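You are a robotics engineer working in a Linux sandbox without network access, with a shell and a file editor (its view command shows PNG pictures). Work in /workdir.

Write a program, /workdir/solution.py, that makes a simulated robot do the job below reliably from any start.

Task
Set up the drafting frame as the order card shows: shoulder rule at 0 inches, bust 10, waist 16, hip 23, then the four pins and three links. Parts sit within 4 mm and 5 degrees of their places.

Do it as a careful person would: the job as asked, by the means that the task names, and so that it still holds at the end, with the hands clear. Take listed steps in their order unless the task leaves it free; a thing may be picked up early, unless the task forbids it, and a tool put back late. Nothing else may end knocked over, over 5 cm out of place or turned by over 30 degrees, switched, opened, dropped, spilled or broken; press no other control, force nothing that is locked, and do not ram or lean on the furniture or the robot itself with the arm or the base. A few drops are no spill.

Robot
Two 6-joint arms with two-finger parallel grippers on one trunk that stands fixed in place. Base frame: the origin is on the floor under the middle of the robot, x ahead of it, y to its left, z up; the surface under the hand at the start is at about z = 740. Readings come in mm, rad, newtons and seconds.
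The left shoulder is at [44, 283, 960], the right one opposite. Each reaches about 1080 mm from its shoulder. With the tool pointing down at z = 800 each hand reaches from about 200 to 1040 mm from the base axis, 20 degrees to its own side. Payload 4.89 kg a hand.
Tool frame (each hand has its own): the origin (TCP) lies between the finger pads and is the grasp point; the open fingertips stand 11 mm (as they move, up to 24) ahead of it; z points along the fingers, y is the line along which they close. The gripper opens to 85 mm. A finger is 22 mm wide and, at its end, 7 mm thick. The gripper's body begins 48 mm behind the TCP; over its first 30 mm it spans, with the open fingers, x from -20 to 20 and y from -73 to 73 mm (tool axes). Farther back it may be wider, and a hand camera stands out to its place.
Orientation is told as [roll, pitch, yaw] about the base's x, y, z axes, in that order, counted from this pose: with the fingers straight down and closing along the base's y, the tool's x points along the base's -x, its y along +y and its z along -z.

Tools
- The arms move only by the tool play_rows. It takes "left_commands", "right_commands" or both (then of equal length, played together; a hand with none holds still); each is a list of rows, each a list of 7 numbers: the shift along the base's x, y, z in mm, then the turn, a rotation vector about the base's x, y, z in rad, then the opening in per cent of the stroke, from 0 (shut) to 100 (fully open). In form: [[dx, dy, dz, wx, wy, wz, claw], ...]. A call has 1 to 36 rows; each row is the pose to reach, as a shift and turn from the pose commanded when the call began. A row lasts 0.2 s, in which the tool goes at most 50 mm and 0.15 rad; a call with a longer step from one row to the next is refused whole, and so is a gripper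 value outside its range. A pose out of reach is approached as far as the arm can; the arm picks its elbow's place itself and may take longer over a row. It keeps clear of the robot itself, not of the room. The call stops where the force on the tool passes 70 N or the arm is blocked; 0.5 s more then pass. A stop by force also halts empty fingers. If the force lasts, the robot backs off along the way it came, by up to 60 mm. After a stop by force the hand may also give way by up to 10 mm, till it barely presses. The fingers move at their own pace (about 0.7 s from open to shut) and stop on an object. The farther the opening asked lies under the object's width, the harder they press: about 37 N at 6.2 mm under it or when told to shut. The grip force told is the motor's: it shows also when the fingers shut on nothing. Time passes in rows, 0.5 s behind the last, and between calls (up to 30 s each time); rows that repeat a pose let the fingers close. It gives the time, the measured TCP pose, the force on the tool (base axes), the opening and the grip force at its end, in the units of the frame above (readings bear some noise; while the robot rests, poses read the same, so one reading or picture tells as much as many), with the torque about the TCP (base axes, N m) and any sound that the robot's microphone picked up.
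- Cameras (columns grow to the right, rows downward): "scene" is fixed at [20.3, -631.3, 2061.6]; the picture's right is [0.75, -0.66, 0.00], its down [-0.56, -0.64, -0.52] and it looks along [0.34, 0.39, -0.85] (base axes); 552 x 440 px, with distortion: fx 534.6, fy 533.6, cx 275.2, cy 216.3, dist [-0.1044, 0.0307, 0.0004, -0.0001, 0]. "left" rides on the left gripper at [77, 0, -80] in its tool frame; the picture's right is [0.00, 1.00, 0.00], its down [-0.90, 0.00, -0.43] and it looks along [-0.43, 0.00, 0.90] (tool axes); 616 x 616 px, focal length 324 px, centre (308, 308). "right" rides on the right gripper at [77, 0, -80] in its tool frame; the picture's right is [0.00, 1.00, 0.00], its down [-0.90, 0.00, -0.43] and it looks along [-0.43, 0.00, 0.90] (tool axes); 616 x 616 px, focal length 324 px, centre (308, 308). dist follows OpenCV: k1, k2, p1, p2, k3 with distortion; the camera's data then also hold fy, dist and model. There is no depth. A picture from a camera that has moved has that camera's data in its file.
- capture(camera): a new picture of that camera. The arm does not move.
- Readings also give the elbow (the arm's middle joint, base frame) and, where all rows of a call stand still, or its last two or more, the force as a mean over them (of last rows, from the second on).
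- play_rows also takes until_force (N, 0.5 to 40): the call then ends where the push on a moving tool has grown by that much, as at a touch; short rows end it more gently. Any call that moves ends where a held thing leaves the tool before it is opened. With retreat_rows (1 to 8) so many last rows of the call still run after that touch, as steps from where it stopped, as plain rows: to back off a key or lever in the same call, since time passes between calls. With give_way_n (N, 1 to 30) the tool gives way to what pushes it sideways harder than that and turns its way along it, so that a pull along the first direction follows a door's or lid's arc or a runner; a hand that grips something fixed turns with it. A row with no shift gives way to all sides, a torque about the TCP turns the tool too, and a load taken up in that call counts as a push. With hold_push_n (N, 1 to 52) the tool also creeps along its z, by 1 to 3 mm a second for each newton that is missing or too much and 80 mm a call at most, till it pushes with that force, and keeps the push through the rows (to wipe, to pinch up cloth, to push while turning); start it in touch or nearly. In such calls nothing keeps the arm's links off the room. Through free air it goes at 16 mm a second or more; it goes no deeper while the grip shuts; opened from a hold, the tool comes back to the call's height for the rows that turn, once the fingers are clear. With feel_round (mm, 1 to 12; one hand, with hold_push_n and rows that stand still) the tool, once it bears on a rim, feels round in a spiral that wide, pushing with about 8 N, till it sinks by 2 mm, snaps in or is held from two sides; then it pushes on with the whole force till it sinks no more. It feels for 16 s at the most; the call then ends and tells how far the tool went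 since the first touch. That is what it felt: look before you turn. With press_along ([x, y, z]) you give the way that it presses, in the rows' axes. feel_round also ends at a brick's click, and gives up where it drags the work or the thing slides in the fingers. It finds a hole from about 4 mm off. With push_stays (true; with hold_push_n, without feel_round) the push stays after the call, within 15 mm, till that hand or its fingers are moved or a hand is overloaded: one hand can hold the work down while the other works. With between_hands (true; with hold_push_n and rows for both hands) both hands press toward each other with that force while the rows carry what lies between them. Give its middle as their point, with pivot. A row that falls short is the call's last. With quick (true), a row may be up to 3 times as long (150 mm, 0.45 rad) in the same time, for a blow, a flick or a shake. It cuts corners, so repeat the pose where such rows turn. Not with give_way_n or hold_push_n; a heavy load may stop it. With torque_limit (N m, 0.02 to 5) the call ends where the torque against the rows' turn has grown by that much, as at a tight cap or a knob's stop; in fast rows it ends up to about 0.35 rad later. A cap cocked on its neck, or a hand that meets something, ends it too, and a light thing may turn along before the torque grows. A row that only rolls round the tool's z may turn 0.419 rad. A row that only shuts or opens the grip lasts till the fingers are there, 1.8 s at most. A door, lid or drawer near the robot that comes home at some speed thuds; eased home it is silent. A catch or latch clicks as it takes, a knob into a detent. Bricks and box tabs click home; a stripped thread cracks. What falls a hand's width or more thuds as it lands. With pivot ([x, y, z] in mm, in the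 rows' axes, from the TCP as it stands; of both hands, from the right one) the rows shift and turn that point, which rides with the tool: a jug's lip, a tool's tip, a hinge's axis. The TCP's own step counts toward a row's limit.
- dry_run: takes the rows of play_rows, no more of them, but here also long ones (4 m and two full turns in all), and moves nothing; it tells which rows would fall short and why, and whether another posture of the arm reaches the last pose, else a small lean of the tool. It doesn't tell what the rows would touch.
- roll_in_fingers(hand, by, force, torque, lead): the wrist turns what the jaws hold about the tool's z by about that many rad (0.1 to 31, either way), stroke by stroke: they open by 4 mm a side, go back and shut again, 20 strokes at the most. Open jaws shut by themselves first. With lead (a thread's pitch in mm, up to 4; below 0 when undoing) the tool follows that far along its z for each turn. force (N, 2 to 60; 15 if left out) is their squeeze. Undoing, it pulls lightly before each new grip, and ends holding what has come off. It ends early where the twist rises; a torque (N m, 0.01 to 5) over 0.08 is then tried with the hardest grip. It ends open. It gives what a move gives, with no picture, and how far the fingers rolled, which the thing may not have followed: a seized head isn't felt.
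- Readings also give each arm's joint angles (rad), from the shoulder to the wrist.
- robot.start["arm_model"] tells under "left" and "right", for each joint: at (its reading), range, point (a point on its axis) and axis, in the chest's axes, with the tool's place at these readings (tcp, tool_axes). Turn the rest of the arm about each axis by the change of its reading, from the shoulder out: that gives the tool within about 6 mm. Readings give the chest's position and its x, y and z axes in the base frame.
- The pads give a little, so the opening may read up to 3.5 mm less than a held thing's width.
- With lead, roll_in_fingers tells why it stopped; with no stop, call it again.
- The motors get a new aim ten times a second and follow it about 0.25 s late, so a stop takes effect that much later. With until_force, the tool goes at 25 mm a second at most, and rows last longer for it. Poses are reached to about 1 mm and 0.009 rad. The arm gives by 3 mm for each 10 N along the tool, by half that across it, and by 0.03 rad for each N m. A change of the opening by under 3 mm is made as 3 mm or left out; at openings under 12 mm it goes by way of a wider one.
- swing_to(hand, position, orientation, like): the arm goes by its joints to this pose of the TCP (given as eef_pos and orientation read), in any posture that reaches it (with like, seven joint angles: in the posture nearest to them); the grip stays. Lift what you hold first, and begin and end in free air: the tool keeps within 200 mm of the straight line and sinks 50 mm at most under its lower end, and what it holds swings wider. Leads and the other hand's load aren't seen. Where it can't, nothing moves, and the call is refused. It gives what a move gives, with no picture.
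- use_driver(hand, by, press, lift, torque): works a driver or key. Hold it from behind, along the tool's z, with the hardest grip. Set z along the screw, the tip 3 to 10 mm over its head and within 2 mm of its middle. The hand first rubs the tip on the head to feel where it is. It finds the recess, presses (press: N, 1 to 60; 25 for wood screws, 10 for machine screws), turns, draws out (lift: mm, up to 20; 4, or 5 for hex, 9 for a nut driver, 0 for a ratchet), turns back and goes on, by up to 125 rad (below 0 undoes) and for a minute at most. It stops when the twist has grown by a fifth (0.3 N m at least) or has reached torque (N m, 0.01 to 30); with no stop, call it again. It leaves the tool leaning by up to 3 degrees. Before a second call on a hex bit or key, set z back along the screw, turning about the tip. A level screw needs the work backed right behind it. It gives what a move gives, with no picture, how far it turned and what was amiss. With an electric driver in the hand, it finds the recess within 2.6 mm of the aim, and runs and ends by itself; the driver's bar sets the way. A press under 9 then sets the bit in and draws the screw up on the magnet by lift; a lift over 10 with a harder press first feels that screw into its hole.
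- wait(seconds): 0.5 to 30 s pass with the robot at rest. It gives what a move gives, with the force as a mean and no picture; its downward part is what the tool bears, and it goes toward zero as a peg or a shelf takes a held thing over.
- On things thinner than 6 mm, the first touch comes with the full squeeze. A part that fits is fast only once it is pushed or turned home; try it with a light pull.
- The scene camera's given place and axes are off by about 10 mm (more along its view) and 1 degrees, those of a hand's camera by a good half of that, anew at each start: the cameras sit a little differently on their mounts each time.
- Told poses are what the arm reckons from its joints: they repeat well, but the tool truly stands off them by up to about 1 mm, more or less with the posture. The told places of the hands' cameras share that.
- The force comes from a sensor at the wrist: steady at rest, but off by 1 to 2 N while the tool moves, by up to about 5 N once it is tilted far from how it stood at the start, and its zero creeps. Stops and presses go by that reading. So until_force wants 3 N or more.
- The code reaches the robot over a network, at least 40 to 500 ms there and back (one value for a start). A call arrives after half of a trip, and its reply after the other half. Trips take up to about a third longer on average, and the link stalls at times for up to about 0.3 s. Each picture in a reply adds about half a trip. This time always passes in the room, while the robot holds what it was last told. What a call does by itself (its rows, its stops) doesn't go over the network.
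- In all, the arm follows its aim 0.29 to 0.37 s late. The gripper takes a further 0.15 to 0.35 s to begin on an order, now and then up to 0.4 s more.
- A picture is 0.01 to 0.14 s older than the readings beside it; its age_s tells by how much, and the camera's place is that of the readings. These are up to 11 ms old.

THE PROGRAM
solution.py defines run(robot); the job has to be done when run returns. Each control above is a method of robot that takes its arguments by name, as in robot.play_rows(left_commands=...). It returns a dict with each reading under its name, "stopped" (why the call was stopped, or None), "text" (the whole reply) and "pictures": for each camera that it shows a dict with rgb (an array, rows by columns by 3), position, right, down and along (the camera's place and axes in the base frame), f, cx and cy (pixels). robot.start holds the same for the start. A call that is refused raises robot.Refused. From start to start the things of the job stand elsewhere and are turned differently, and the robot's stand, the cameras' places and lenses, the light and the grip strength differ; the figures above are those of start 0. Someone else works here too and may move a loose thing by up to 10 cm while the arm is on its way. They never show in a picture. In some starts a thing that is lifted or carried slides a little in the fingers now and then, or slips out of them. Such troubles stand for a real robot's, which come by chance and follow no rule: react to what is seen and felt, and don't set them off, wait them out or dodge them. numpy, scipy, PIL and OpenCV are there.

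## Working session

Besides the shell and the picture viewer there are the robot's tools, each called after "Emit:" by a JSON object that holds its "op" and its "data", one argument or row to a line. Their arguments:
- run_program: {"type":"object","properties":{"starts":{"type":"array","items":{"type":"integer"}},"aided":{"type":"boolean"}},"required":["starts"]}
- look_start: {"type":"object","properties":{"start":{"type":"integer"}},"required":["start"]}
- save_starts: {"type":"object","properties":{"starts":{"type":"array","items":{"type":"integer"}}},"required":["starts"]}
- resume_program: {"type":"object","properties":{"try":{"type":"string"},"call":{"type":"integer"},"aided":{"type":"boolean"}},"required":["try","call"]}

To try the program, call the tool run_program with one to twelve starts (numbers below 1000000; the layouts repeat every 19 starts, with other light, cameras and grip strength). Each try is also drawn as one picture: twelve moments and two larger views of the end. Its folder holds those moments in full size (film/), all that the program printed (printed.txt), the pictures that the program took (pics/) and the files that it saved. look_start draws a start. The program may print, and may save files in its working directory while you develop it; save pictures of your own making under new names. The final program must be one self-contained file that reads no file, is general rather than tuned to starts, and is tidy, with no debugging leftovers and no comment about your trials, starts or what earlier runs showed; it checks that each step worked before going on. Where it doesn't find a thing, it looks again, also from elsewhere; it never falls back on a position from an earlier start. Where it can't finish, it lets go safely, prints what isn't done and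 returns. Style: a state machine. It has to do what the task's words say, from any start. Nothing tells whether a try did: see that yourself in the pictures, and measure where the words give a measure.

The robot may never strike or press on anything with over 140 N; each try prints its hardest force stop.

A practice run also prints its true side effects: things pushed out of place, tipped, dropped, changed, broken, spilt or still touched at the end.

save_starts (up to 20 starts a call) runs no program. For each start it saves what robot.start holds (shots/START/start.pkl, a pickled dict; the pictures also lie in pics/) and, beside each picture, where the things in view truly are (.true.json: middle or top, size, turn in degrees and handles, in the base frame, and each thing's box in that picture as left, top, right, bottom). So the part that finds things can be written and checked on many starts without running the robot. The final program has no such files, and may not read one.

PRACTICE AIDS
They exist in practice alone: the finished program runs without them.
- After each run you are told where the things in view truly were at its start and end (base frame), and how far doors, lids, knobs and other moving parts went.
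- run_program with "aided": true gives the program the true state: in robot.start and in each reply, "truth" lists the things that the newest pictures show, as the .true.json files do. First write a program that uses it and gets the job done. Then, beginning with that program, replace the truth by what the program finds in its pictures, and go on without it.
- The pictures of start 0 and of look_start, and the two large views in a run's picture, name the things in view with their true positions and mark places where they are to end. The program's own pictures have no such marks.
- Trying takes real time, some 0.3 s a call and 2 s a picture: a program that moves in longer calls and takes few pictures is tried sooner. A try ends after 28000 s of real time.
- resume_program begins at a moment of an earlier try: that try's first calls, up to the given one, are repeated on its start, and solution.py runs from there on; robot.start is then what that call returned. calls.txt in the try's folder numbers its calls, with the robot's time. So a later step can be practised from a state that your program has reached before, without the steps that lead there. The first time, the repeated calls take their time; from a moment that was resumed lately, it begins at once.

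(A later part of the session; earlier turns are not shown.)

```bash
cd /workdir && tail -n +148 all_truth.txt | cut -c1-110
```

```text
START 10 [662.1, 281.4, 1087.9] [559.3, -227.1, 1057.7] [-0.0, -0.0, 960.1] [-112.3 -990.  2265.5] 323.8 323.8
    drafting board         [670.0, 17.0, 754.0] [665.0, 355.0, 29.0] -90.0 0 [740.0, 769.0] 
    white shoulder rule    [668.0, 452.0, 757.0] [32.0, 327.0, 10.0] -90.0 0 [752.0, 762.0] 
    width pin              [463.0, -495.0, 748.0] [16.0, 16.0, 43.0] 84.0 90 [739.0, 757.0] 
    yellow bust rule       [668.0, 576.0, 757.0] [32.0, 327.0, 10.0] -90.0 0 [752.0, 762.0] 
    width pin              [621.0, -595.0, 748.0] [16.0, 16.0, 43.0] -179.0 90 [737.0, 759.0] 
    green waist rule       [668.0, 390.0, 757.0] [32.0, 327.0, 10.0] -90.0 0 [752.0, 762.0] 
    width pin              [679.0, -515.0, 768.0] [16.0, 16.0, 43.0] 87.0 0 [747.0, 790.0] 
    blue hip rule          [668.0, 514.0, 757.0] [32.0, 327.0, 10.0] -90.0 0 [752.0, 762.0] 
    width pin              [739.0, -518.0, 768.0] [16.0, 16.0, 43.0] 87.0 0 [747.0, 790.0] 
    long link              [687.0, -369.0, 760.0] [287.0, 20.0, 9.0] -3.0 0 [756.0, 765.0] 
    short link             [684.0, -419.0, 760.0] [189.0, 20.0, 9.0] -3.0 0 [756.0, 765.0] 
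    medium link            [682.0, -469.0, 760.0] [221.0, 20.0, 9.0] -3.0 0 [756.0, 765.0] 
    rule board             [668.0, 483.0, 746.0] [230.0, 350.0, 12.0] -90.0 0 [740.0, 752.0] 
    link board             [683.0, -447.0, 748.0] [190.0, 310.0, 16.0] -93.0 0 [740.0, 756.0] 
START 11 [557.4, 57.6, 1023.5] [594.1, -437.2, 1077.5] [0.2, -0.2, 960.0] [ 388.8  447.3 1746.6] 323.8 323.8 (
    drafting board         [810.0, -104.0, 754.0] [665.0, 355.0, 29.0] -89.0 0 [740.0, 769.0] 
    white shoulder rule    [834.0, 348.0, 757.0] [32.0, 327.0, 10.0] -90.0 0 [752.0, 762.0] 
    width pin              [680.0, -621.0, 768.0] [16.0, 16.0, 43.0] 90.0 0 [747.0, 790.0] 
    yellow bust rule       [833.0, 472.0, 757.0] [32.0, 327.0, 10.0] -90.0 0 [752.0, 762.0] 
    width pin              [720.0, -702.0, 748.0] [16.0, 16.0, 43.0] 3.0 90 [737.0, 759.0] 
    green waist rule       [834.0, 286.0, 757.0] [32.0, 327.0, 10.0] -90.0 0 [752.0, 762.0] 
    width pin              [768.0, -660.0, 761.0] [16.0, 16.0, 43.0] -98.0 0 [740.0, 783.0] 
    blue hip rule          [833.0, 410.0, 757.0] [32.0, 327.0, 10.0] -90.0 0 [752.0, 762.0] 
    width pin              [860.0, -621.0, 768.0] [16.0, 16.0, 43.0] 90.0 0 [747.0, 790.0] 
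    long link              [800.0, -475.0, 760.0] [287.0, 20.0, 9.0] 0.0 0 [756.0, 765.0] 
    short link             [800.0, -525.0, 760.0] [189.0, 20.0, 9.0] 0.0 0 [756.0, 765.0] 
    medium link            [800.0, -575.0, 760.0] [221.0, 20.0, 9.0] 0.0 0 [756.0, 765.0] 
    link board             [800.0, -553.0, 748.0] [190.0, 310.0, 16.0] -90.0 0 [740.0, 756.0] 
START 12 [648.7, 314.3, 1049.9] [622.5, -310.6, 1010.6] [-0.1, -0.2, 960.0] [  77.8  763.4 1445.8] 323.8 323.8
    drafting board         [717.0, 48.0, 754.0] [665.0, 355.0, 29.0] -90.0 0 [740.0, 769.0] 
    white shoulder rule    [706.0, 488.0, 757.0] [32.0, 327.0, 10.0] -89.0 0 [752.0, 762.0] 
    width pin              [582.0, -545.0, 748.0] [16.0, 16.0, 43.0] -3.0 90 [737.0, 759.0] 
    yellow bust rule       [691.0, 609.0, 757.0] [32.0, 327.0, 10.0] 96.0 0 [752.0, 762.0] 
    width pin              [660.0, -478.0, 768.0] [16.0, 16.0, 43.0] 89.0 0 [747.0, 790.0] 
    green waist rule       [707.0, 426.0, 757.0] [32.0, 327.0, 10.0] -89.0 0 [752.0, 762.0] 
    width pin              [708.0, -548.0, 748.0] [16.0, 16.0, 43.0] -2.0 90 [737.0, 759.0] 
    blue hip rule          [706.0, 550.0, 757.0] [32.0, 327.0, 10.0] -89.0 0 [752.0, 762.0] 
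    width pin              [780.0, -481.0, 768.0] [16.0, 16.0, 43.0] 89.0 0 [747.0, 790.0] 
    long link              [723.0, -334.0, 760.0] [287.0, 20.0, 9.0] -1.0 0 [756.0, 765.0] 
    short link             [722.0, -384.0, 760.0] [189.0, 20.0, 9.0] -1.0 0 [756.0, 765.0] 
    medium link            [721.0, -434.0, 760.0] [221.0, 20.0, 9.0] -1.0 0 [756.0, 765.0] 
    link board             [721.0, -412.0, 748.0] [190.0, 310.0, 16.0] -91.0 0 [740.0, 756.0] 
    rule board             [706.0, 519.0, 746.0] [230.0, 350.0, 12.0] -89.0 0 [740.0, 752.0] 
START 13 [545.7, 128.5, 995.3] [607.2, -421.2, 1020.4] [0.2, -0.0, 959.9] [ 318.6 -679.8 1765.3] 323.8 323.8 (
    drafting board         [755.0, -94.0, 754.0] [665.0, 355.0, 29.0] -91.0 0 [740.0, 769.0] 
    white shoulder rule    [768.0, 352.0, 757.0] [32.0, 327.0, 10.0] -90.0 0 [752.0, 762.0] 
    width pin              [646.0, -632.0, 768.0] [16.0, 16.0, 43.0] 94.0 0 [747.0, 790.0] 
    yellow bust rule       [738.0, 504.0, 755.0] [32.0, 327.0, 10.0] -83.0 18 [740.0, 770.0] 
    width pin              [705.0, -628.0, 768.0] [16.0, 16.0, 43.0] 94.0 0 [747.0, 790.0] 
    green waist rule       [768.0, 290.0, 757.0] [32.0, 327.0, 10.0] -90.0 0 [752.0, 762.0] 
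    width pin              [758.0, -708.0, 748.0] [16.0, 16.0, 43.0] -171.0 90 [737.0, 759.0] 
    blue hip rule          [768.0, 414.0, 757.0] [32.0, 327.0, 10.0] -90.0 0 [752.0, 762.0] 
    width pin              [825.0, -619.0, 768.0] [16.0, 16.0, 43.0] 94.0 0 [747.0, 790.0] 
    long link              [787.0, -483.0, 760.0] [287.0, 20.0, 9.0] -174.0 0 [756.0, 765.0] 
    short link             [759.0, -528.0, 760.0] [189.0, 20.0, 9.0] 4.0 0 [756.0, 765.0] 
    medium link            [762.0, -578.0, 760.0] [221.0, 20.0, 9.0] 4.0 0 [756.0, 765.0] 
    link board             [761.0, -556.0, 748.0] [190.0, 310.0, 16.0] -86.0 0 [740.0, 756.0] 
    rule board             [768.0, 383.0, 746.0] [230.0, 350.0, 12.0] -90.0 0 [740.0, 752.0] 
START 14 [521.1, 207.5, 1041.2] [512.3, -226.7, 1007.0] [0.1, 0.0, 960.1] [ 124.3 -805.3 1939.3] 323.8 323.8 (
    drafting board         [678.0, 63.0, 754.0] [665.0, 355.0, 29.0] -90.0 0 [740.0, 769.0] 
    white shoulder rule    [668.0, 502.0, 757.0] [32.0, 327.0, 10.0] -90.0 0 [752.0, 762.0] 
    width pin              [501.0, -533.0, 748.0] [16.0, 16.0, 43.0] -4.0 90 [737.0, 759.0] 
    yellow bust rule       [668.0, 626.0, 757.0] [32.0, 327.0, 10.0] -90.0 0 [752.0, 762.0] 
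    width pin              [553.0, -535.0, 748.0] [16.0, 16.0, 43.0] 5.0 90 [739.0, 757.0] 
    green waist rule       [668.0, 440.0, 757.0] [32.0, 327.0, 10.0] -90.0 0 [752.0, 762.0] 
    width pin              [640.0, -463.0, 768.0] [16.0, 16.0, 43.0] 89.0 0 [747.0, 790.0] 
    blue hip rule          [668.0, 564.0, 757.0] [32.0, 327.0, 10.0] -90.0 0 [752.0, 762.0] 
    width pin              [785.0, -511.0, 761.0] [16.0, 16.0, 43.0] 21.0 0 [740.0, 783.0] 
    long link              [642.0, -317.0, 760.0] [287.0, 20.0, 9.0] -1.0 0 [756.0, 765.0] 
    short link             [641.0, -367.0, 760.0] [189.0, 20.0, 9.0] -1.0 0 [756.0, 765.0] 
    medium link            [641.0, -417.0, 760.0] [221.0, 20.0, 9.0] -1.0 0 [756.0, 765.0] 
    link board             [641.0, -395.0, 748.0] [190.0, 310.0, 16.0] -91.0 0 [740.0, 756.0] 
START 15 [679.7, 306.4, 992.6] [575.0, -189.9, 1032.1] [0.1, -0.1, 960.1] [ 165.5 -571.8 2066.3] 323.8 323.8 (
    drafting board         [717.0, 58.0, 754.0] [665.0, 355.0, 29.0] -91.0 0 [740.0, 769.0] 
    white shoulder rule    [718.0, 502.0, 757.0] [32.0, 327.0, 10.0] -90.0 0 [752.0, 762.0] 
    width pin              [531.0, -448.0, 761.0] [16.0, 16.0, 43.0] -19.0 0 [740.0, 783.0] 
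    yellow bust rule       [718.0, 626.0, 757.0] [32.0, 327.0, 10.0] -90.0 0 [752.0, 762.0] 
    width pin              [584.0, -511.0, 761.0] [16.0, 16.0, 43.0] -56.0 0 [740.0, 783.0] 
    green waist rule       [718.0, 440.0, 757.0] [32.0, 327.0, 10.0] -90.0 0 [752.0, 762.0] 
    width pin              [700.0, -471.0, 768.0] [16.0, 16.0, 43.0] 90.0 0 [747.0, 790.0] 
    blue hip rule          [718.0, 564.0, 757.0] [32.0, 327.0, 10.0] -90.0 0 [752.0, 762.0] 
    width pin              [760.0, -471.0, 768.0] [16.0, 16.0, 43.0] 90.0 0 [747.0, 790.0] 
    long link              [700.0, -325.0, 760.0] [287.0, 20.0, 9.0] 0.0 0 [756.0, 765.0] 
    short link             [700.0, -375.0, 760.0] [189.0, 20.0, 9.0] 0.0 0 [756.0, 765.0] 
    medium link            [700.0, -425.0, 760.0] [221.0, 20.0, 9.0] 0.0 0 [756.0, 765.0] 
    rule board             [718.0, 533.0, 746.0] [230.0, 350.0, 12.0] -90.0 0 [740.0, 752.0] 
    link board             [700.0, -403.0, 748.0] [190.0, 310.0, 16.0] -90.0 0 [740.0, 756.0] 
START 16 [545.7, 234.0, 1056.8] [604.0, -202.3, 989.2] [-0.2, -0.2, 960.2] [ 480.8 -800.4 1558.9] 323.8 323.8 
    drafting board         [766.0, 50.0, 754.0] [665.0, 355.0, 29.0] -92.0 0 [740.0, 769.0] 
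    white shoulder rule    [755.0, 493.0, 757.0] [32.0, 327.0, 10.0] -91.0 0 [752.0, 762.0] 
    width pin              [640.0, -470.0, 768.0] [16.0, 16.0, 43.0] 91.0 0 [747.0, 790.0] 
    yellow bust rule       [757.0, 617.0, 757.0] [32.0, 327.0, 10.0] -91.0 0 [752.0, 762.0] 
    width pin              [679.0, -508.0, 761.0] [16.0, 16.0, 43.0] -1.0 0 [740.0, 783.0] 
    green waist rule       [754.0, 431.0, 757.0] [32.0, 327.0, 10.0] -91.0 0 [752.0, 762.0] 
    width pin              [760.0, -469.0, 768.0] [16.0, 16.0, 43.0] 91.0 0 [747.0, 790.0] 
    blue hip rule          [756.0, 555.0, 757.0] [32.0, 327.0, 10.0] -91.0 0 [752.0, 762.0] 
    width pin              [892.0, -552.0, 748.0] [16.0, 16.0, 43.0] 1.0 90 [737.0, 759.0] 
    long link              [759.0, -323.0, 760.0] [287.0, 20.0, 9.0] 1.0 0 [756.0, 765.0] 
    short link             [759.0, -373.0, 760.0] [189.0, 20.0, 9.0] 1.0 0 [756.0, 765.0] 
    medium link            [760.0, -423.0, 760.0] [221.0, 20.0, 9.0] 1.0 0 [756.0, 765.0] 
    link board             [759.0, -401.0, 748.0] [190.0, 310.0, 16.0] -89.0 0 [740.0, 756.0] 
START 17 [592.7, 148.0, 1033.3] [575.6, -386.2, 1054.5] [0.0, 0.0, 960.0] [ 255.7 -962.  1975.1] 323.8 323.8 (
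    drafting board         [761.0, -85.0, 754.0] [665.0, 355.0, 29.0] -90.0 0 [740.0, 769.0] 
    white shoulder rule    [768.0, 352.0, 757.0] [32.0, 327.0, 10.0] -90.0 0 [752.0, 762.0] 
    width pin              [690.0, -657.0, 761.0] [16.0, 16.0, 43.0] 53.0 0 [740.0, 783.0] 
    yellow bust rule       [768.0, 476.0, 757.0] [32.0, 327.0, 10.0] -90.0 0 [752.0, 762.0] 
    width pin              [690.0, -614.0, 768.0] [16.0, 16.0, 43.0] 94.0 0 [747.0, 790.0] 
    green waist rule       [768.0, 290.0, 757.0] [32.0, 327.0, 10.0] -90.0 0 [752.0, 762.0] 
    width pin              [750.0, -610.0, 768.0] [16.0, 16.0, 43.0] 94.0 0 [747.0, 790.0] 
    blue hip rule          [768.0, 414.0, 757.0] [32.0, 327.0, 10.0] -90.0 0 [752.0, 762.0] 
    width pin              [779.0, -704.0, 748.0] [16.0, 16.0, 43.0] -180.0 90 [737.0, 759.0] 
    long link              [740.0, -464.0, 760.0] [287.0, 20.0, 9.0] 4.0 0 [756.0, 765.0] 
    short link             [743.0, -514.0, 760.0] [189.0, 20.0, 9.0] 4.0 0 [756.0, 765.0] 
    medium link            [747.0, -564.0, 760.0] [221.0, 20.0, 9.0] 4.0 0 [756.0, 765.0] 
    link board             [745.0, -542.0, 748.0] [190.0, 310.0, 16.0] -86.0 0 [740.0, 756.0] 
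    rule board             [768.0, 383.0, 746.0] [230.0, 350.0, 12.0] -90.0 0 [740.0, 752.0] 
START 18 [621.7, 133.3, 1067.6] [664.2, -428.1, 985.4] [-0.2, -0.0, 960.0] [   3.8 -870.8 1277.2] 323.8 323.8 
    drafting board         [718.0, -97.0, 754.0] [665.0, 355.0, 29.0] -89.0 0 [740.0, 769.0] 
    white shoulder rule    [725.0, 347.0, 757.0] [32.0, 327.0, 10.0] -90.0 0 [752.0, 762.0] 
    width pin              [532.0, -656.0, 761.0] [16.0, 16.0, 43.0] -115.0 0 [740.0, 783.0] 
    yellow bust rule       [712.0, 505.0, 755.0] [32.0, 327.0, 10.0] -107.0 9 [740.0, 770.0] 
    width pin              [624.0, -660.0, 761.0] [16.0, 16.0, 43.0] -6.0 0 [740.0, 783.0] 
    green waist rule       [725.0, 285.0, 757.0] [32.0, 327.0, 10.0] -90.0 0 [752.0, 762.0] 
    width pin              [750.0, -717.0, 761.0] [16.0, 16.0, 43.0] -47.0 0 [740.0, 783.0] 
    blue hip rule          [725.0, 409.0, 757.0] [32.0, 327.0, 10.0] -90.0 0 [752.0, 762.0] 
    width pin              [823.0, -702.0, 748.0] [16.0, 16.0, 43.0] -177.0 90 [737.0, 759.0] 
    long link              [706.0, -471.0, 760.0] [287.0, 20.0, 9.0] 1.0 0 [756.0, 765.0] 
    short link             [707.0, -521.0, 760.0] [189.0, 20.0, 9.0] 1.0 0 [756.0, 765.0] 
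    medium link            [708.0, -571.0, 760.0] [221.0, 20.0, 9.0] 1.0 0 [756.0, 765.0] 
    link board             [708.0, -549.0, 748.0] [190.0, 310.0, 16.0] -89.0 0 [740.0, 756.0] 
    rule board             [725.0, 378.0, 746.0] [230.0, 350.0, 12.0] -90.0 0 [740.0, 752.0] 
```

View /workdir/tmp/scenes0.png

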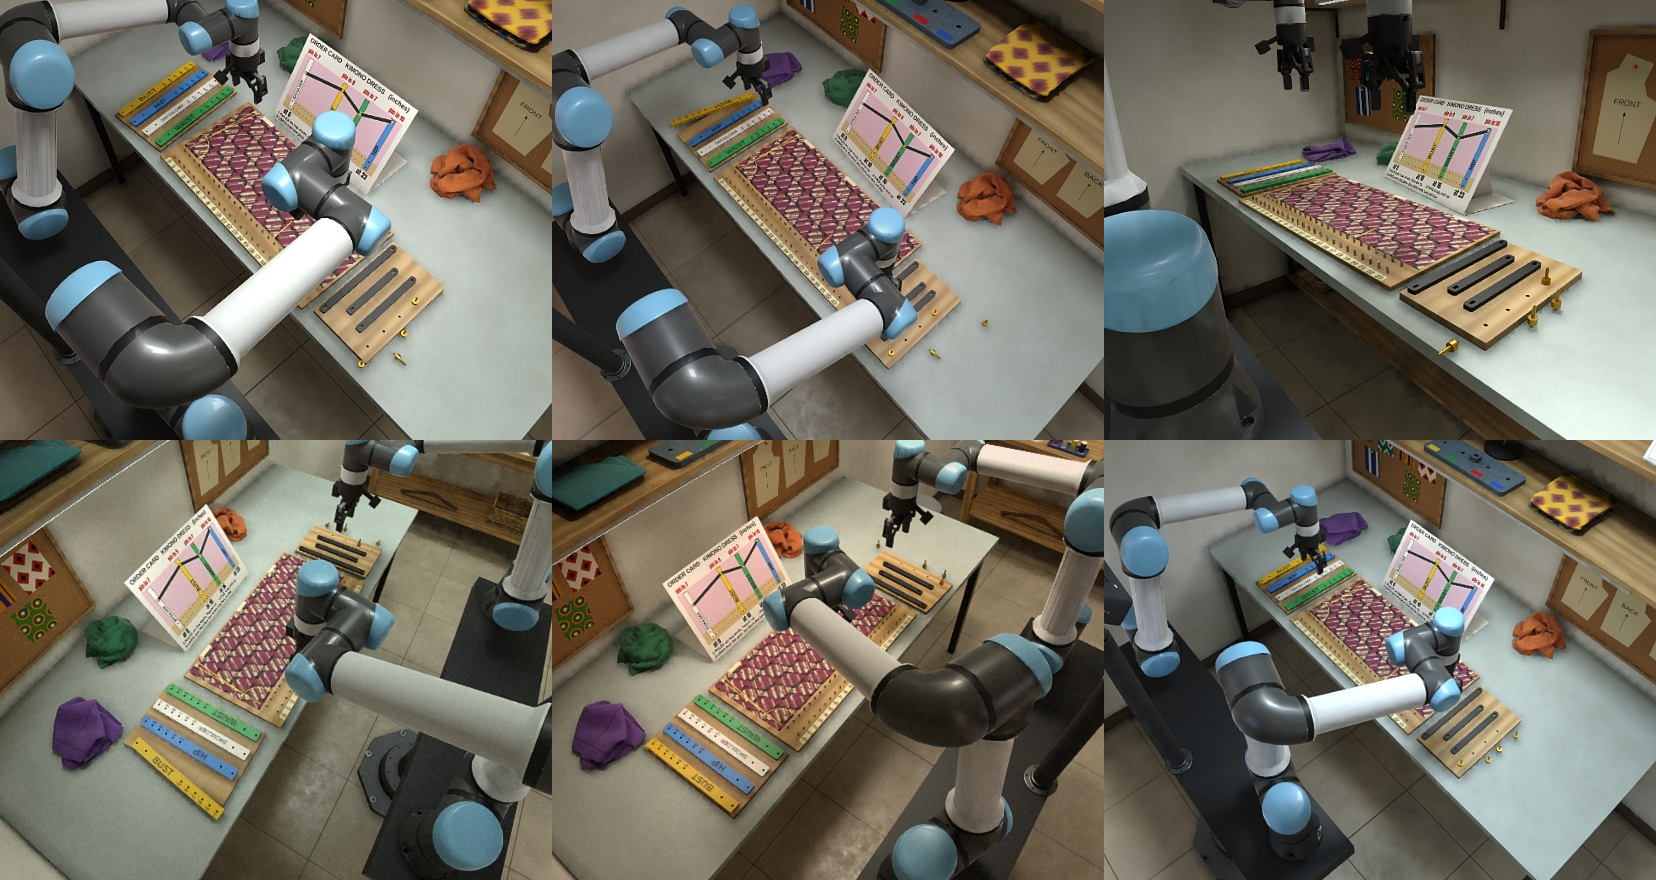

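View /workdir/tmp/scenes6.png

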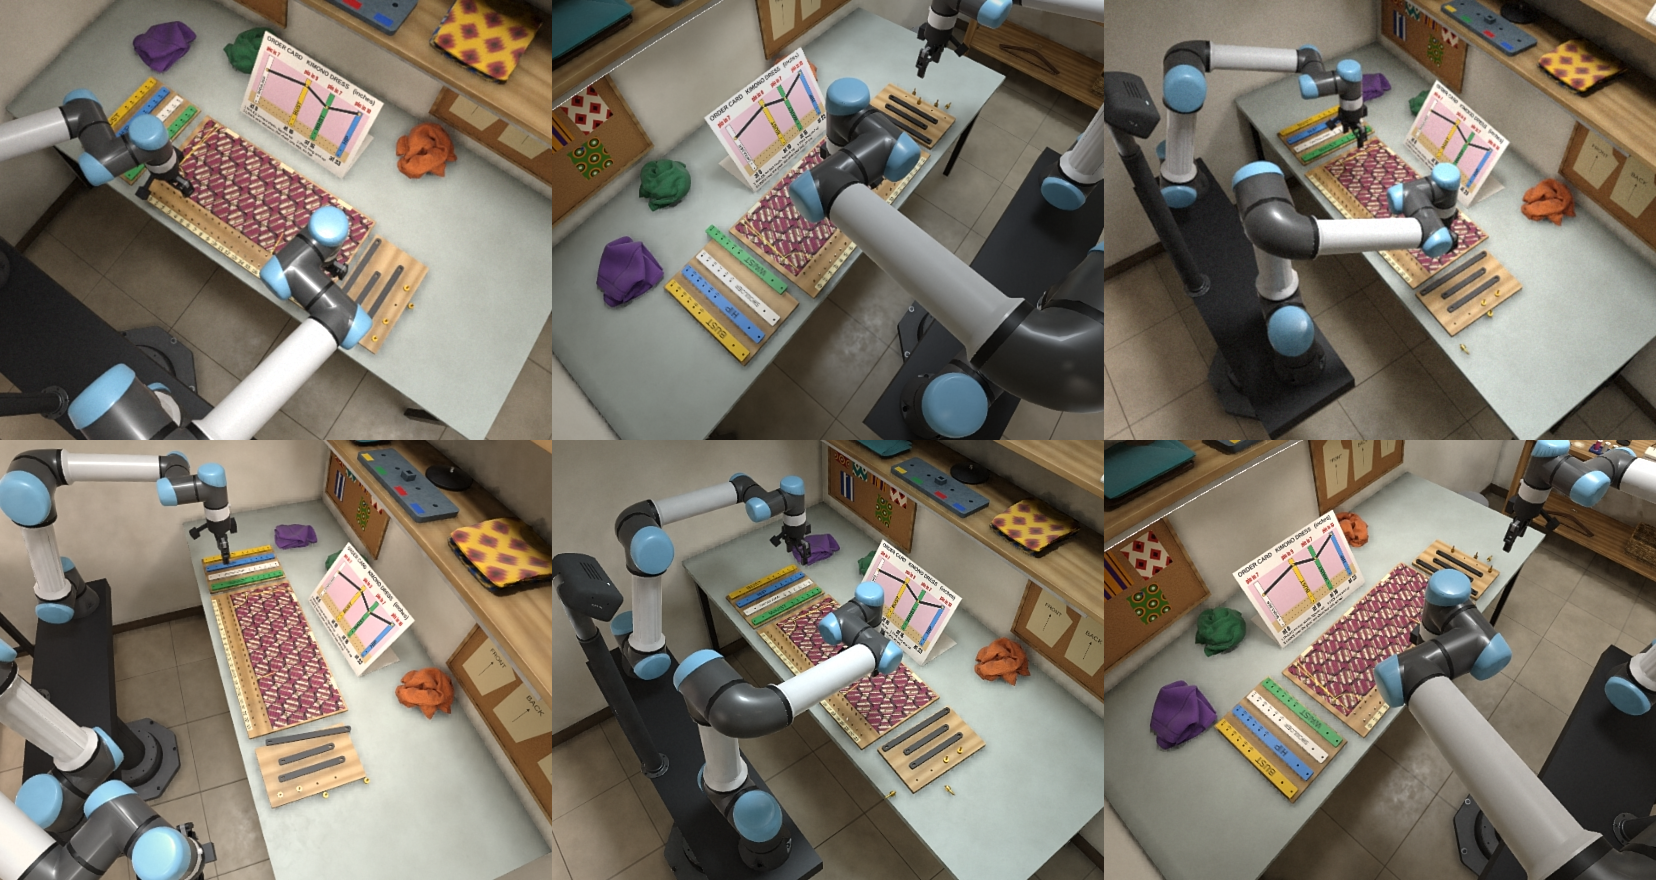

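View /workdir/tmp/scenes12.png

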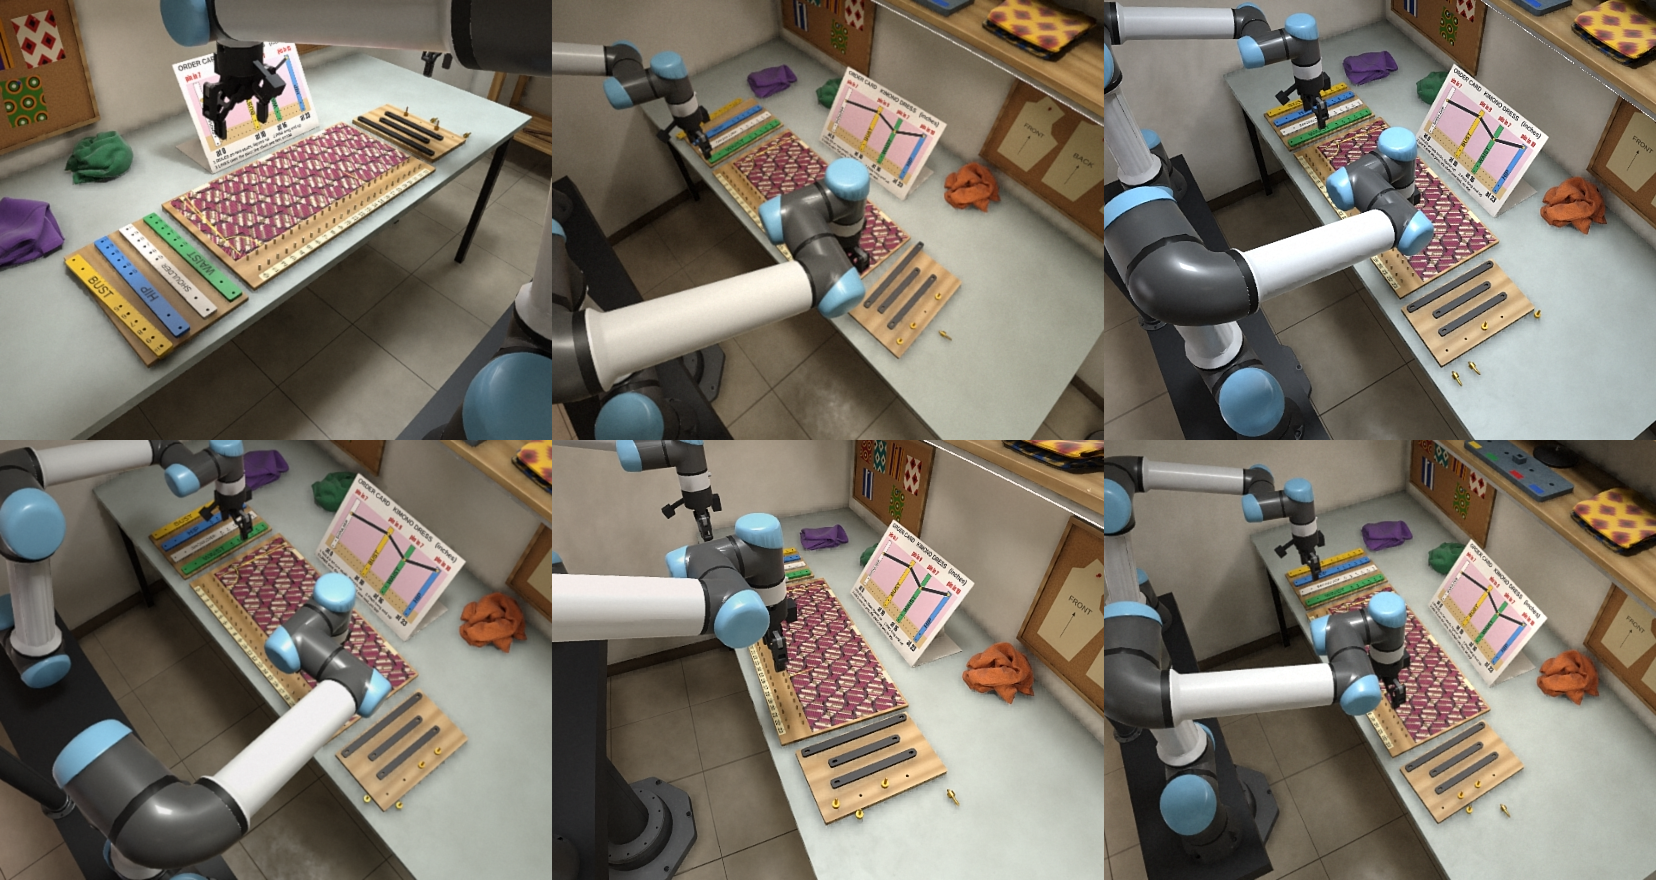

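```bash
cd /workdir && cat > base.py <<'EOF'
import numpy as np, cv2, pickle, json, time
from scipy.spatial.transform import Rotation as Rot
R0=np.diag([-1.,1.,-1.])
def rpy(r=0,p=0,y=0): return Rot.from_euler('xyz',[r,p,y]).as_matrix()@R0
class B:
    def __init__(s,robot):
        s.robot=robot; s.r=robot.start; s.claw={'left':100,'right':100}; s.n=0
    def pose(s,h):
        return np.array(s.r[h+'_eef_pos'],float), rpy(*s.r[h+'_orientation'])
    def rows(s,h,p,R,claw,step=45,ang=0.13,minrows=1):
        p0,Rc=s.pose(h)
        d=np.array(p,float)-p0; w=Rot.from_matrix(R@Rc.T).as_rotvec()
        n=int(max(minrows,np.ceil(np.linalg.norm(d)/step),np.ceil(np.linalg.norm(w)/ang)))
        return [list(map(float,np.r_[d*k/n,w*k/n,claw])) for k in range(1,n+1)]
    def move(s,h,p,R,claw=None,step=45,minrows=1,**kw):
        if claw is not None: s.claw[h]=claw
        rows=s.rows(h,p,R,s.claw[h],step=step,minrows=minrows)
        s.r=s.robot.play_rows(**{h+'_commands':rows},**kw)
        q,Rq=s.pose(h)
        print('move',h,np.round(p,1),'->',q,'ang err',np.round(Rot.from_matrix(R@Rq.T).as_rotvec(),4),'F',s.r[h+'_contact_force'],'gap',s.r[h+'_finger_gap'],'t',s.r['t'],s.r['stopped'],list(s.r.get('pictures',{})))
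        return s.r
    def cap(s,h,name):
        r=s.robot.capture(camera=h)
        pic=r['pictures'][h]
        pickle.dump(dict(pic=pic,r={k:v for k,v in r.items() if k!='pictures'}),open(name+'.pkl','wb'))
        cv2.imwrite(name+'.png',pic['rgb'][:,:,::-1])
        return r
EOF
cat base.py > solution.py; cat >> solution.py <<'EOF'
def run(robot):
    b=B(robot)
    print([m for m in dir(robot) if not m.startswith('_')])
    print(json.dumps(robot.start.get('truth'),default=str)[:3000])
    r=b.move('left',[640,65,960],rpy(0,-0.7,0)); print(r['text']); print(r.keys())
    r=b.cap('left','card1'); print(r['text'])
    b.move('left',[700,160,900],rpy(0,-0.7,0)); b.cap('left','card2')
    b.move('left',[600,300,900],rpy(0,0,0))
    b.move('left',[640,530,900],rpy(0,0.3,0)); b.cap('left','rules1')
    b.move('left',[520,470,800],rpy(0,0,0)); b.cap('left','rules2')
    b.move('left',[720,470,800],rpy(0,0,0)); b.cap('left','rules3')
    b.move('left',[520,300,800],rpy(0,0,0)); b.cap('left','studs1')
    b.move('left',[520,400,950],rpy(0,0,0))
    b.move('right',[600,-420,880],rpy(0,0.3,0)); b.cap('right','links1')
    b.move('right',[520,-380,810],rpy(0,0,0)); b.cap('right','links2')
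    b.move('right',[720,-380,810],rpy(0,0,0)); b.cap('right','links3')
    b.move('right',[540,-530,810],rpy(0,0,0)); b.cap('right','pins1')
    b.move('right',[560,-510,800],rpy(0,-0.6,0)); b.cap('right','pins2')
    b.move('right',[520,-210,820],rpy(0,0,0)); b.cap('right','studs2')
    b.move('right',[480,-210,800],rpy(0,-0.6,0)); b.cap('right','studs3')
    b.move('right',[600,0,1000],rpy(0,0.2,0)); b.cap('right','board')
EOF
```

```text
(no output)
```

Emit:
{"op": "run_program", "data": {
  "starts": [0],
  "aided": true
}}

```text
start 0: the program ran to its end; ended at 33 s after 30 calls; force stops 0; side effects: none; picture: runs/002_start0/film.png
truly, at the start (base frame, mm): drafting board middle [609.0, 44.0, 754.0], turned -91.0 degrees; white shoulder rule middle [613.0, 498.0, 757.0], turned -83.0 degrees; width pin middle [435.0, -492.0, 761.0], turned -38.0 degrees; yellow bust rule middle [599.0, 621.0, 757.0], turned -83.0 degrees; width pin middle [520.0, -547.0, 748.0], turned -179.0 degrees; green waist rule middle [620.0, 437.0, 757.0], turned -83.0 degrees; width pin middle [574.0, -510.0, 761.0], turned 103.0 degrees; blue hip rule middle [606.0, 560.0, 757.0], turned -83.0 degrees; width pin middle [660.0, -471.0, 768.0], turned 90.0 degrees; long link middle [600.0, -325.0, 760.0], turned 0.0 degrees; short link middle [600.0, -375.0, 760.0], turned 0.0 degrees; medium link middle [600.0, -425.0, 760.0], turned 0.0 degrees; order card middle [912.0, 65.0, 873.0], turned -90.0 degrees; link board middle [600.0, -403.0, 748.0], turned -90.0 degrees; rule board middle [609.0, 529.0, 746.0], turned -83.0 degrees
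truly, at the end (base frame, mm): drafting board middle [609.0, 44.0, 754.0], turned -91.0 degrees; white shoulder rule middle [613.0, 498.0, 757.0], turned -83.0 degrees; width pin middle [435.0, -492.0, 761.0], turned -38.0 degrees; yellow bust rule middle [599.0, 621.0, 757.0], turned -83.0 degrees; width pin middle [520.0, -547.0, 748.0], turned -179.0 degrees; green waist rule middle [620.0, 437.0, 757.0], turned -83.0 degrees; width pin middle [574.0, -510.0, 761.0], turned 103.0 degrees; blue hip rule middle [606.0, 560.0, 757.0], turned -83.0 degrees; width pin middle [660.0, -471.0, 768.0], turned 90.0 degrees; long link middle [600.0, -325.0, 760.0], turned 0.0 degrees; short link middle [600.0, -375.0, 760.0], turned 0.0 degrees; medium link middle [600.0, -425.0, 760.0], turned 0.0 degrees; rule board middle [609.0, 529.0, 746.0], turned -83.0 degrees; order card middle [912.0, 65.0, 873.0], turned -90.0 degrees
s allow a turn about the tool's z of: [3.316, -2.618]
chest position: [-0.1, -0.1, 959.9]
chest axes: [[1.0, 0.0, -0.0001], [0.0, 1.0, 0.0], [0.0001, 0.0, 1.0]]
dict_keys(['stopped', 'text', 't', 'left_eef_pos', 'left_orientation', 'left_contact_force', 'left_ft_torque', 'left_finger_gap', 'left_grip_force', 'left_joint angles', 'left_elbow', 'right_eef_pos', 'right_orientation', 'right_contact_force', 'right_ft_torque', 'right_finger_gap', 'right_grip_force', 'right_joint angles', 'right_elbow', "left joints allow a turn about the tool's z of", 'chest position', 'chest axes', 'truth', 'pictures'])
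taken
move left [700 160 900] -> [700.7 159.5 900.3] ang err [-0.0023  0.003   0.0081] F [0.4, 0.3, 0.6] gap 85.0 t 3.5 None []
move left [600 300 900] -> [599.8 300.  900.4] ang err [-0.005  0.002 -0.003] F [0.7, 0.5, 0.2] gap 85.0 t 5.7 None []
move left [640 530 900] -> [640.1 530.5 899.8] ang err [ 0.0048 -0.003  -0.0015] F [1.5, -0.3, 0.0] gap 85.0 t 7.7 None []
move left [520 470 800] -> [519.9 469.6 800.2] ang err [-0.003 -0.    -0.004] F [1.0, 0.4, 1.0] gap 85.0 t 9.5 None []
move left [720 470 800] -> [720.3 469.6 799.3] ang err [-0.    -0.002  0.005] F [0.7, 0.3, 0.2] gap 85.0 t 11.6 None []
move left [520 300 800] -> [519.4 300.5 800.1] ang err [-0.002  0.004 -0.002] F [0.6, 0.5, 0.6] gap 85.0 t 13.9 None []
move left [520 400 950] -> [520.7 399.9 950.8] ang err [ 0.004  0.003 -0.005] F [0.3, 0.3, 0.8] gap 85.0 t 15.7 None []
move right [ 600 -420  880] -> [ 600.  -420.5  879.8] ang err [-0.0038 -0.002   0.0012] F [0.7, 0.4, 0.4] gap 85.0 t 17.8 None []
move right [ 520 -380  810] -> [ 519.7 -379.7  810.1] ang err [0.004 0.    0.   ] F [0.1, -0.4, 0.2] gap 85.0 t 19.4 None []
move right [ 720 -380  810] -> [ 720.9 -379.5  809.6] ang err [ 0.004 -0.006 -0.   ] F [-0.5, -0.2, -0.3] gap 85.0 t 21.4 None []
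move right [ 540 -530  810] -> [ 539.3 -530.9  810.6] ang err [-0.005  0.007 -0.   ] F [0.2, -0.3, -0.1] gap 85.0 t 23.6 None []
move right [ 560 -510  800] -> [ 559.5 -509.8  800.1] ang err [ 0.0025 -0.003   0.0017] F [-1.0, 0.3, -0.1] gap 85.0 t 25.6 None []
move right [ 520 -210  820] -> [ 519.6 -209.4  819.4] ang err [0.005 0.005 0.002] F [-0.3, -0.4, 0.1] gap 85.0 t 28.0 None []
move right [ 480 -210  800] -> [ 481.3 -210.6  800.4] ang err [-0.0058 -0.     -0.006 ] F [-1.2, 0.3, 0.0] gap 85.0 t 29.9 None []
move right [ 600    0 1000] -> [5.9970e+02 3.0000e-01 1.0001e+03] ang err [ 0.002  -0.002  -0.0004] F [0.6, 0.2, 0.3] gap 85.0 t 32.3 None []
```

```bash
cd /workdir/runs/002_start0 && ls . pics film; head -c 6500 printed.txt | tail -c 3500; head -1 printed.txt; cat calls.txt | head -5; python3 -c "
import cv2,numpy as np
def g(names,out):
    ims=[cv2.imread(n+'.png') for n in names]
    cv2.imwrite('/workdir/tmp/'+out,np.hstack(ims))
g(['card1','card2'],'a.png'); g(['rules1','rules2','rules3'],'b.png'); g(['links1','links2','links3'],'c.png'); g(['pins1','pins2','board'],'d.png'); g(['studs1','studs2','studs3'],'e.png')
"
```

```text
.:
board.pkl
board.png
calls.txt
card1.pkl
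card1.png
card2.pkl
card2.png
film
film.png
links1.pkl
links1.png
links2.pkl
links2.png
links3.pkl
links3.png
pics
pins1.pkl
pins1.png
pins2.pkl
pins2.png
printed.txt
rules1.pkl
rules1.png
rules2.pkl
rules2.png
rules3.pkl
rules3.png
solution.py
studs1.pkl
studs1.png
studs2.pkl
studs2.png
studs3.pkl
studs3.png

film:
00_0s.png
01_6s.png
02_6s.png
03_12s.png
04_12s.png
05_18s.png
06_18s.png
07_24s.png
08_24s.png
09_30s.png
10_30s.png
11_33s.png

pics:
000_left.json
000_left.png
000_right.json
000_right.png
000_scene.json
000_scene.png
002_left.json
002_left.png
004_left.json
004_left.png
008_left.json
008_left.png
010_left.json
010_left.png
013_left.json
013_left.png
015_left.json
015_left.png
019_right.json
019_right.png
021_right.json
021_right.png
023_right.json
023_right.png
026_right.json
026_right.png
028_right.json
028_right.png
030_right.json
030_right.png
033_right.json
033_right.png
035_right.json
035_right.png
centre": [600.0, -403.0, 748.0], "size": [190.0, 310.0, 16.0], "yaw": -90.0, "tilt": 0, "foot_top_z": [740.0, 756.0]}, {"name": "rule board", "centre": [609.0, 529.0, 746.0], "size": [230.0, 350.0, 12.0], "yaw": -83.0, "tilt": 0, "foot_top_z": [740.0, 752.0]}]
move left [640  65 960] -> [639.3  65.2 959.6] ang err [ 0.0031 -0.002  -0.0024] F [-0.2, -0.2, 1.2] gap 85.0 t 1.9 None []
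t: 1.9
left_eef_pos: [639.3, 65.2, 959.6]
left_orientation: [-0.004, -0.698, 0.005]
left_contact_force: [-0.2, -0.2, 1.2]
left_ft_torque: [0.02, 0.09, 0.01]
left_finger_gap: 85.0
left_grip_force: 0.0
left_joint angles: [0.452, 0.407, 0.0, 1.909, 2.962, 1.855, 0.36]
left_elbow: [208.2, 340.0, 1350.0]
right_eef_pos: [506.6, -240.0, 1078.2]
right_orientation: [0.0, -0.002, 0.0]
right_contact_force: [-0.1, -0.1, 0.1]
right_ft_torque: [0.01, -0.02, -0.01]
right_finger_gap: 85.0
right_grip_force: 0.0
right_joint angles: [0.101, -0.058, 0.0, 1.794, 1.737, 1.571, 0.101]
right_elbow: [34.9, -416.0, 1384.0]
left joints allow a turn about the tool's z of: [3.316, -2.618]
chest position: [-0.1, -0.1, 959.9]
chest axes: [[1.0, 0.0, -0.0001], [0.0, 1.0, 0.0], [0.0001, 0.0, 1.0]]
dict_keys(['stopped', 'text', 't', 'left_eef_pos', 'left_orientation', 'left_contact_force', 'left_ft_torque', 'left_finger_gap', 'left_grip_force', 'left_joint angles', 'left_elbow', 'right_eef_pos', 'right_orientation', 'right_contact_force', 'right_ft_torque', 'right_finger_gap', 'right_grip_force', 'right_joint angles', 'right_elbow', "left joints allow a turn about the tool's z of", 'chest position', 'chest axes', 'truth', 'pictures'])
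taken
move left [700 160 900] -> [700.7 159.5 900.3] ang err [-0.0023  0.003   0.0081] F [0.4, 0.3, 0.6] gap 85.0 t 3.5 None []
move left [600 300 900] -> [599.8 300.  900.4] ang err [-0.005  0.002 -0.003] F [0.7, 0.5, 0.2] gap 85.0 t 5.7 None []
move left [640 530 900] -> [640.1 530.5 899.8] ang err [ 0.0048 -0.003  -0.0015] F [1.5, -0.3, 0.0] gap 85.0 t 7.7 None []
move left [520 470 800] -> [519.9 469.6 800.2] ang err [-0.003 -0.    -0.004] F [1.0, 0.4, 1.0] gap 85.0 t 9.5 None []
move left [720 470 800] -> [720.3 469.6 799.3] ang err [-0.    -0.002  0.005] F [0.7, 0.3, 0.2] gap 85.0 t 11.6 None []
move left [520 300 800] -> [519.4 300.5 800.1] ang err [-0.002  0.004 -0.002] F [0.6, 0.5, 0.6] gap 85.0 t 13.9 None []
move left [520 400 950] -> [520.7 399.9 950.8] ang err [ 0.004  0.003 -0.005] F [0.3, 0.3, 0.8] gap 85.0 t 15.7 None []
move right [ 600 -420  880] -> [ 600.  -420.5  879.8] ang err [-0.0038 -0.002   0.0012] F [0.7, 0.4, 0.4] gap 85.0 t 17.8 None []
move right [ 520 -380  810] -> [ 519.7 -379.7  810.1] ang err [0.004 0.    0.   ] F [0.1, -0.4, 0.2] gap 85.0 t 19.4 None []
move right [ 720 -380  810] -> [ 720.9 -379.5  809.6] ang err [ 0.004 -0.006 -0.   ] F [-0.5, -0.2, -0.3] gap 85.0 t 21.4 None []
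move right [ 540 -530  810] -> [ 539.3 -530.9  810.6] ang err [-0.005  0.007 -0.   ] F [0.2, -0.3, -0.1] gap 85.0 t 23.6 None []
move right [ 560 -510  800] -> [ 559.5 -509.8  800.1] ang err [ 0.0025 -0.003   0.0017] F [-1.0, 0.3, -0.1] gap 85.0 t 25.6 None []
move right [ 520 -210  820] -> [ 519.6 -209.4  819.4] ang err [0.005 0.005 0.002] F [-0.3, -0.4, 0.1] gap 85.0 t 28.0 None []
move right [ 480 -210  800] -> [ 481.3 -210.6  800.4] ang err [-0.0058 -0.     -0.006 ] F [-1.2, 0.3, 0.0] gap 85.0 t 29.9 None []
move right [ 600    0 1000] -> [5.9970e+02 3.0000e-01 1.0001e+03] ang err [ 0.002  -0.002  -0.0004] F [0.6, 0.2, 0.3] gap 85.0 t 32.3 None []
['Refused', 'start']
1 1.9 s play_rows
2 2.1 s capture
3 3.5 s play_rows
4 3.7 s capture
5 5.7 s play_rows
```

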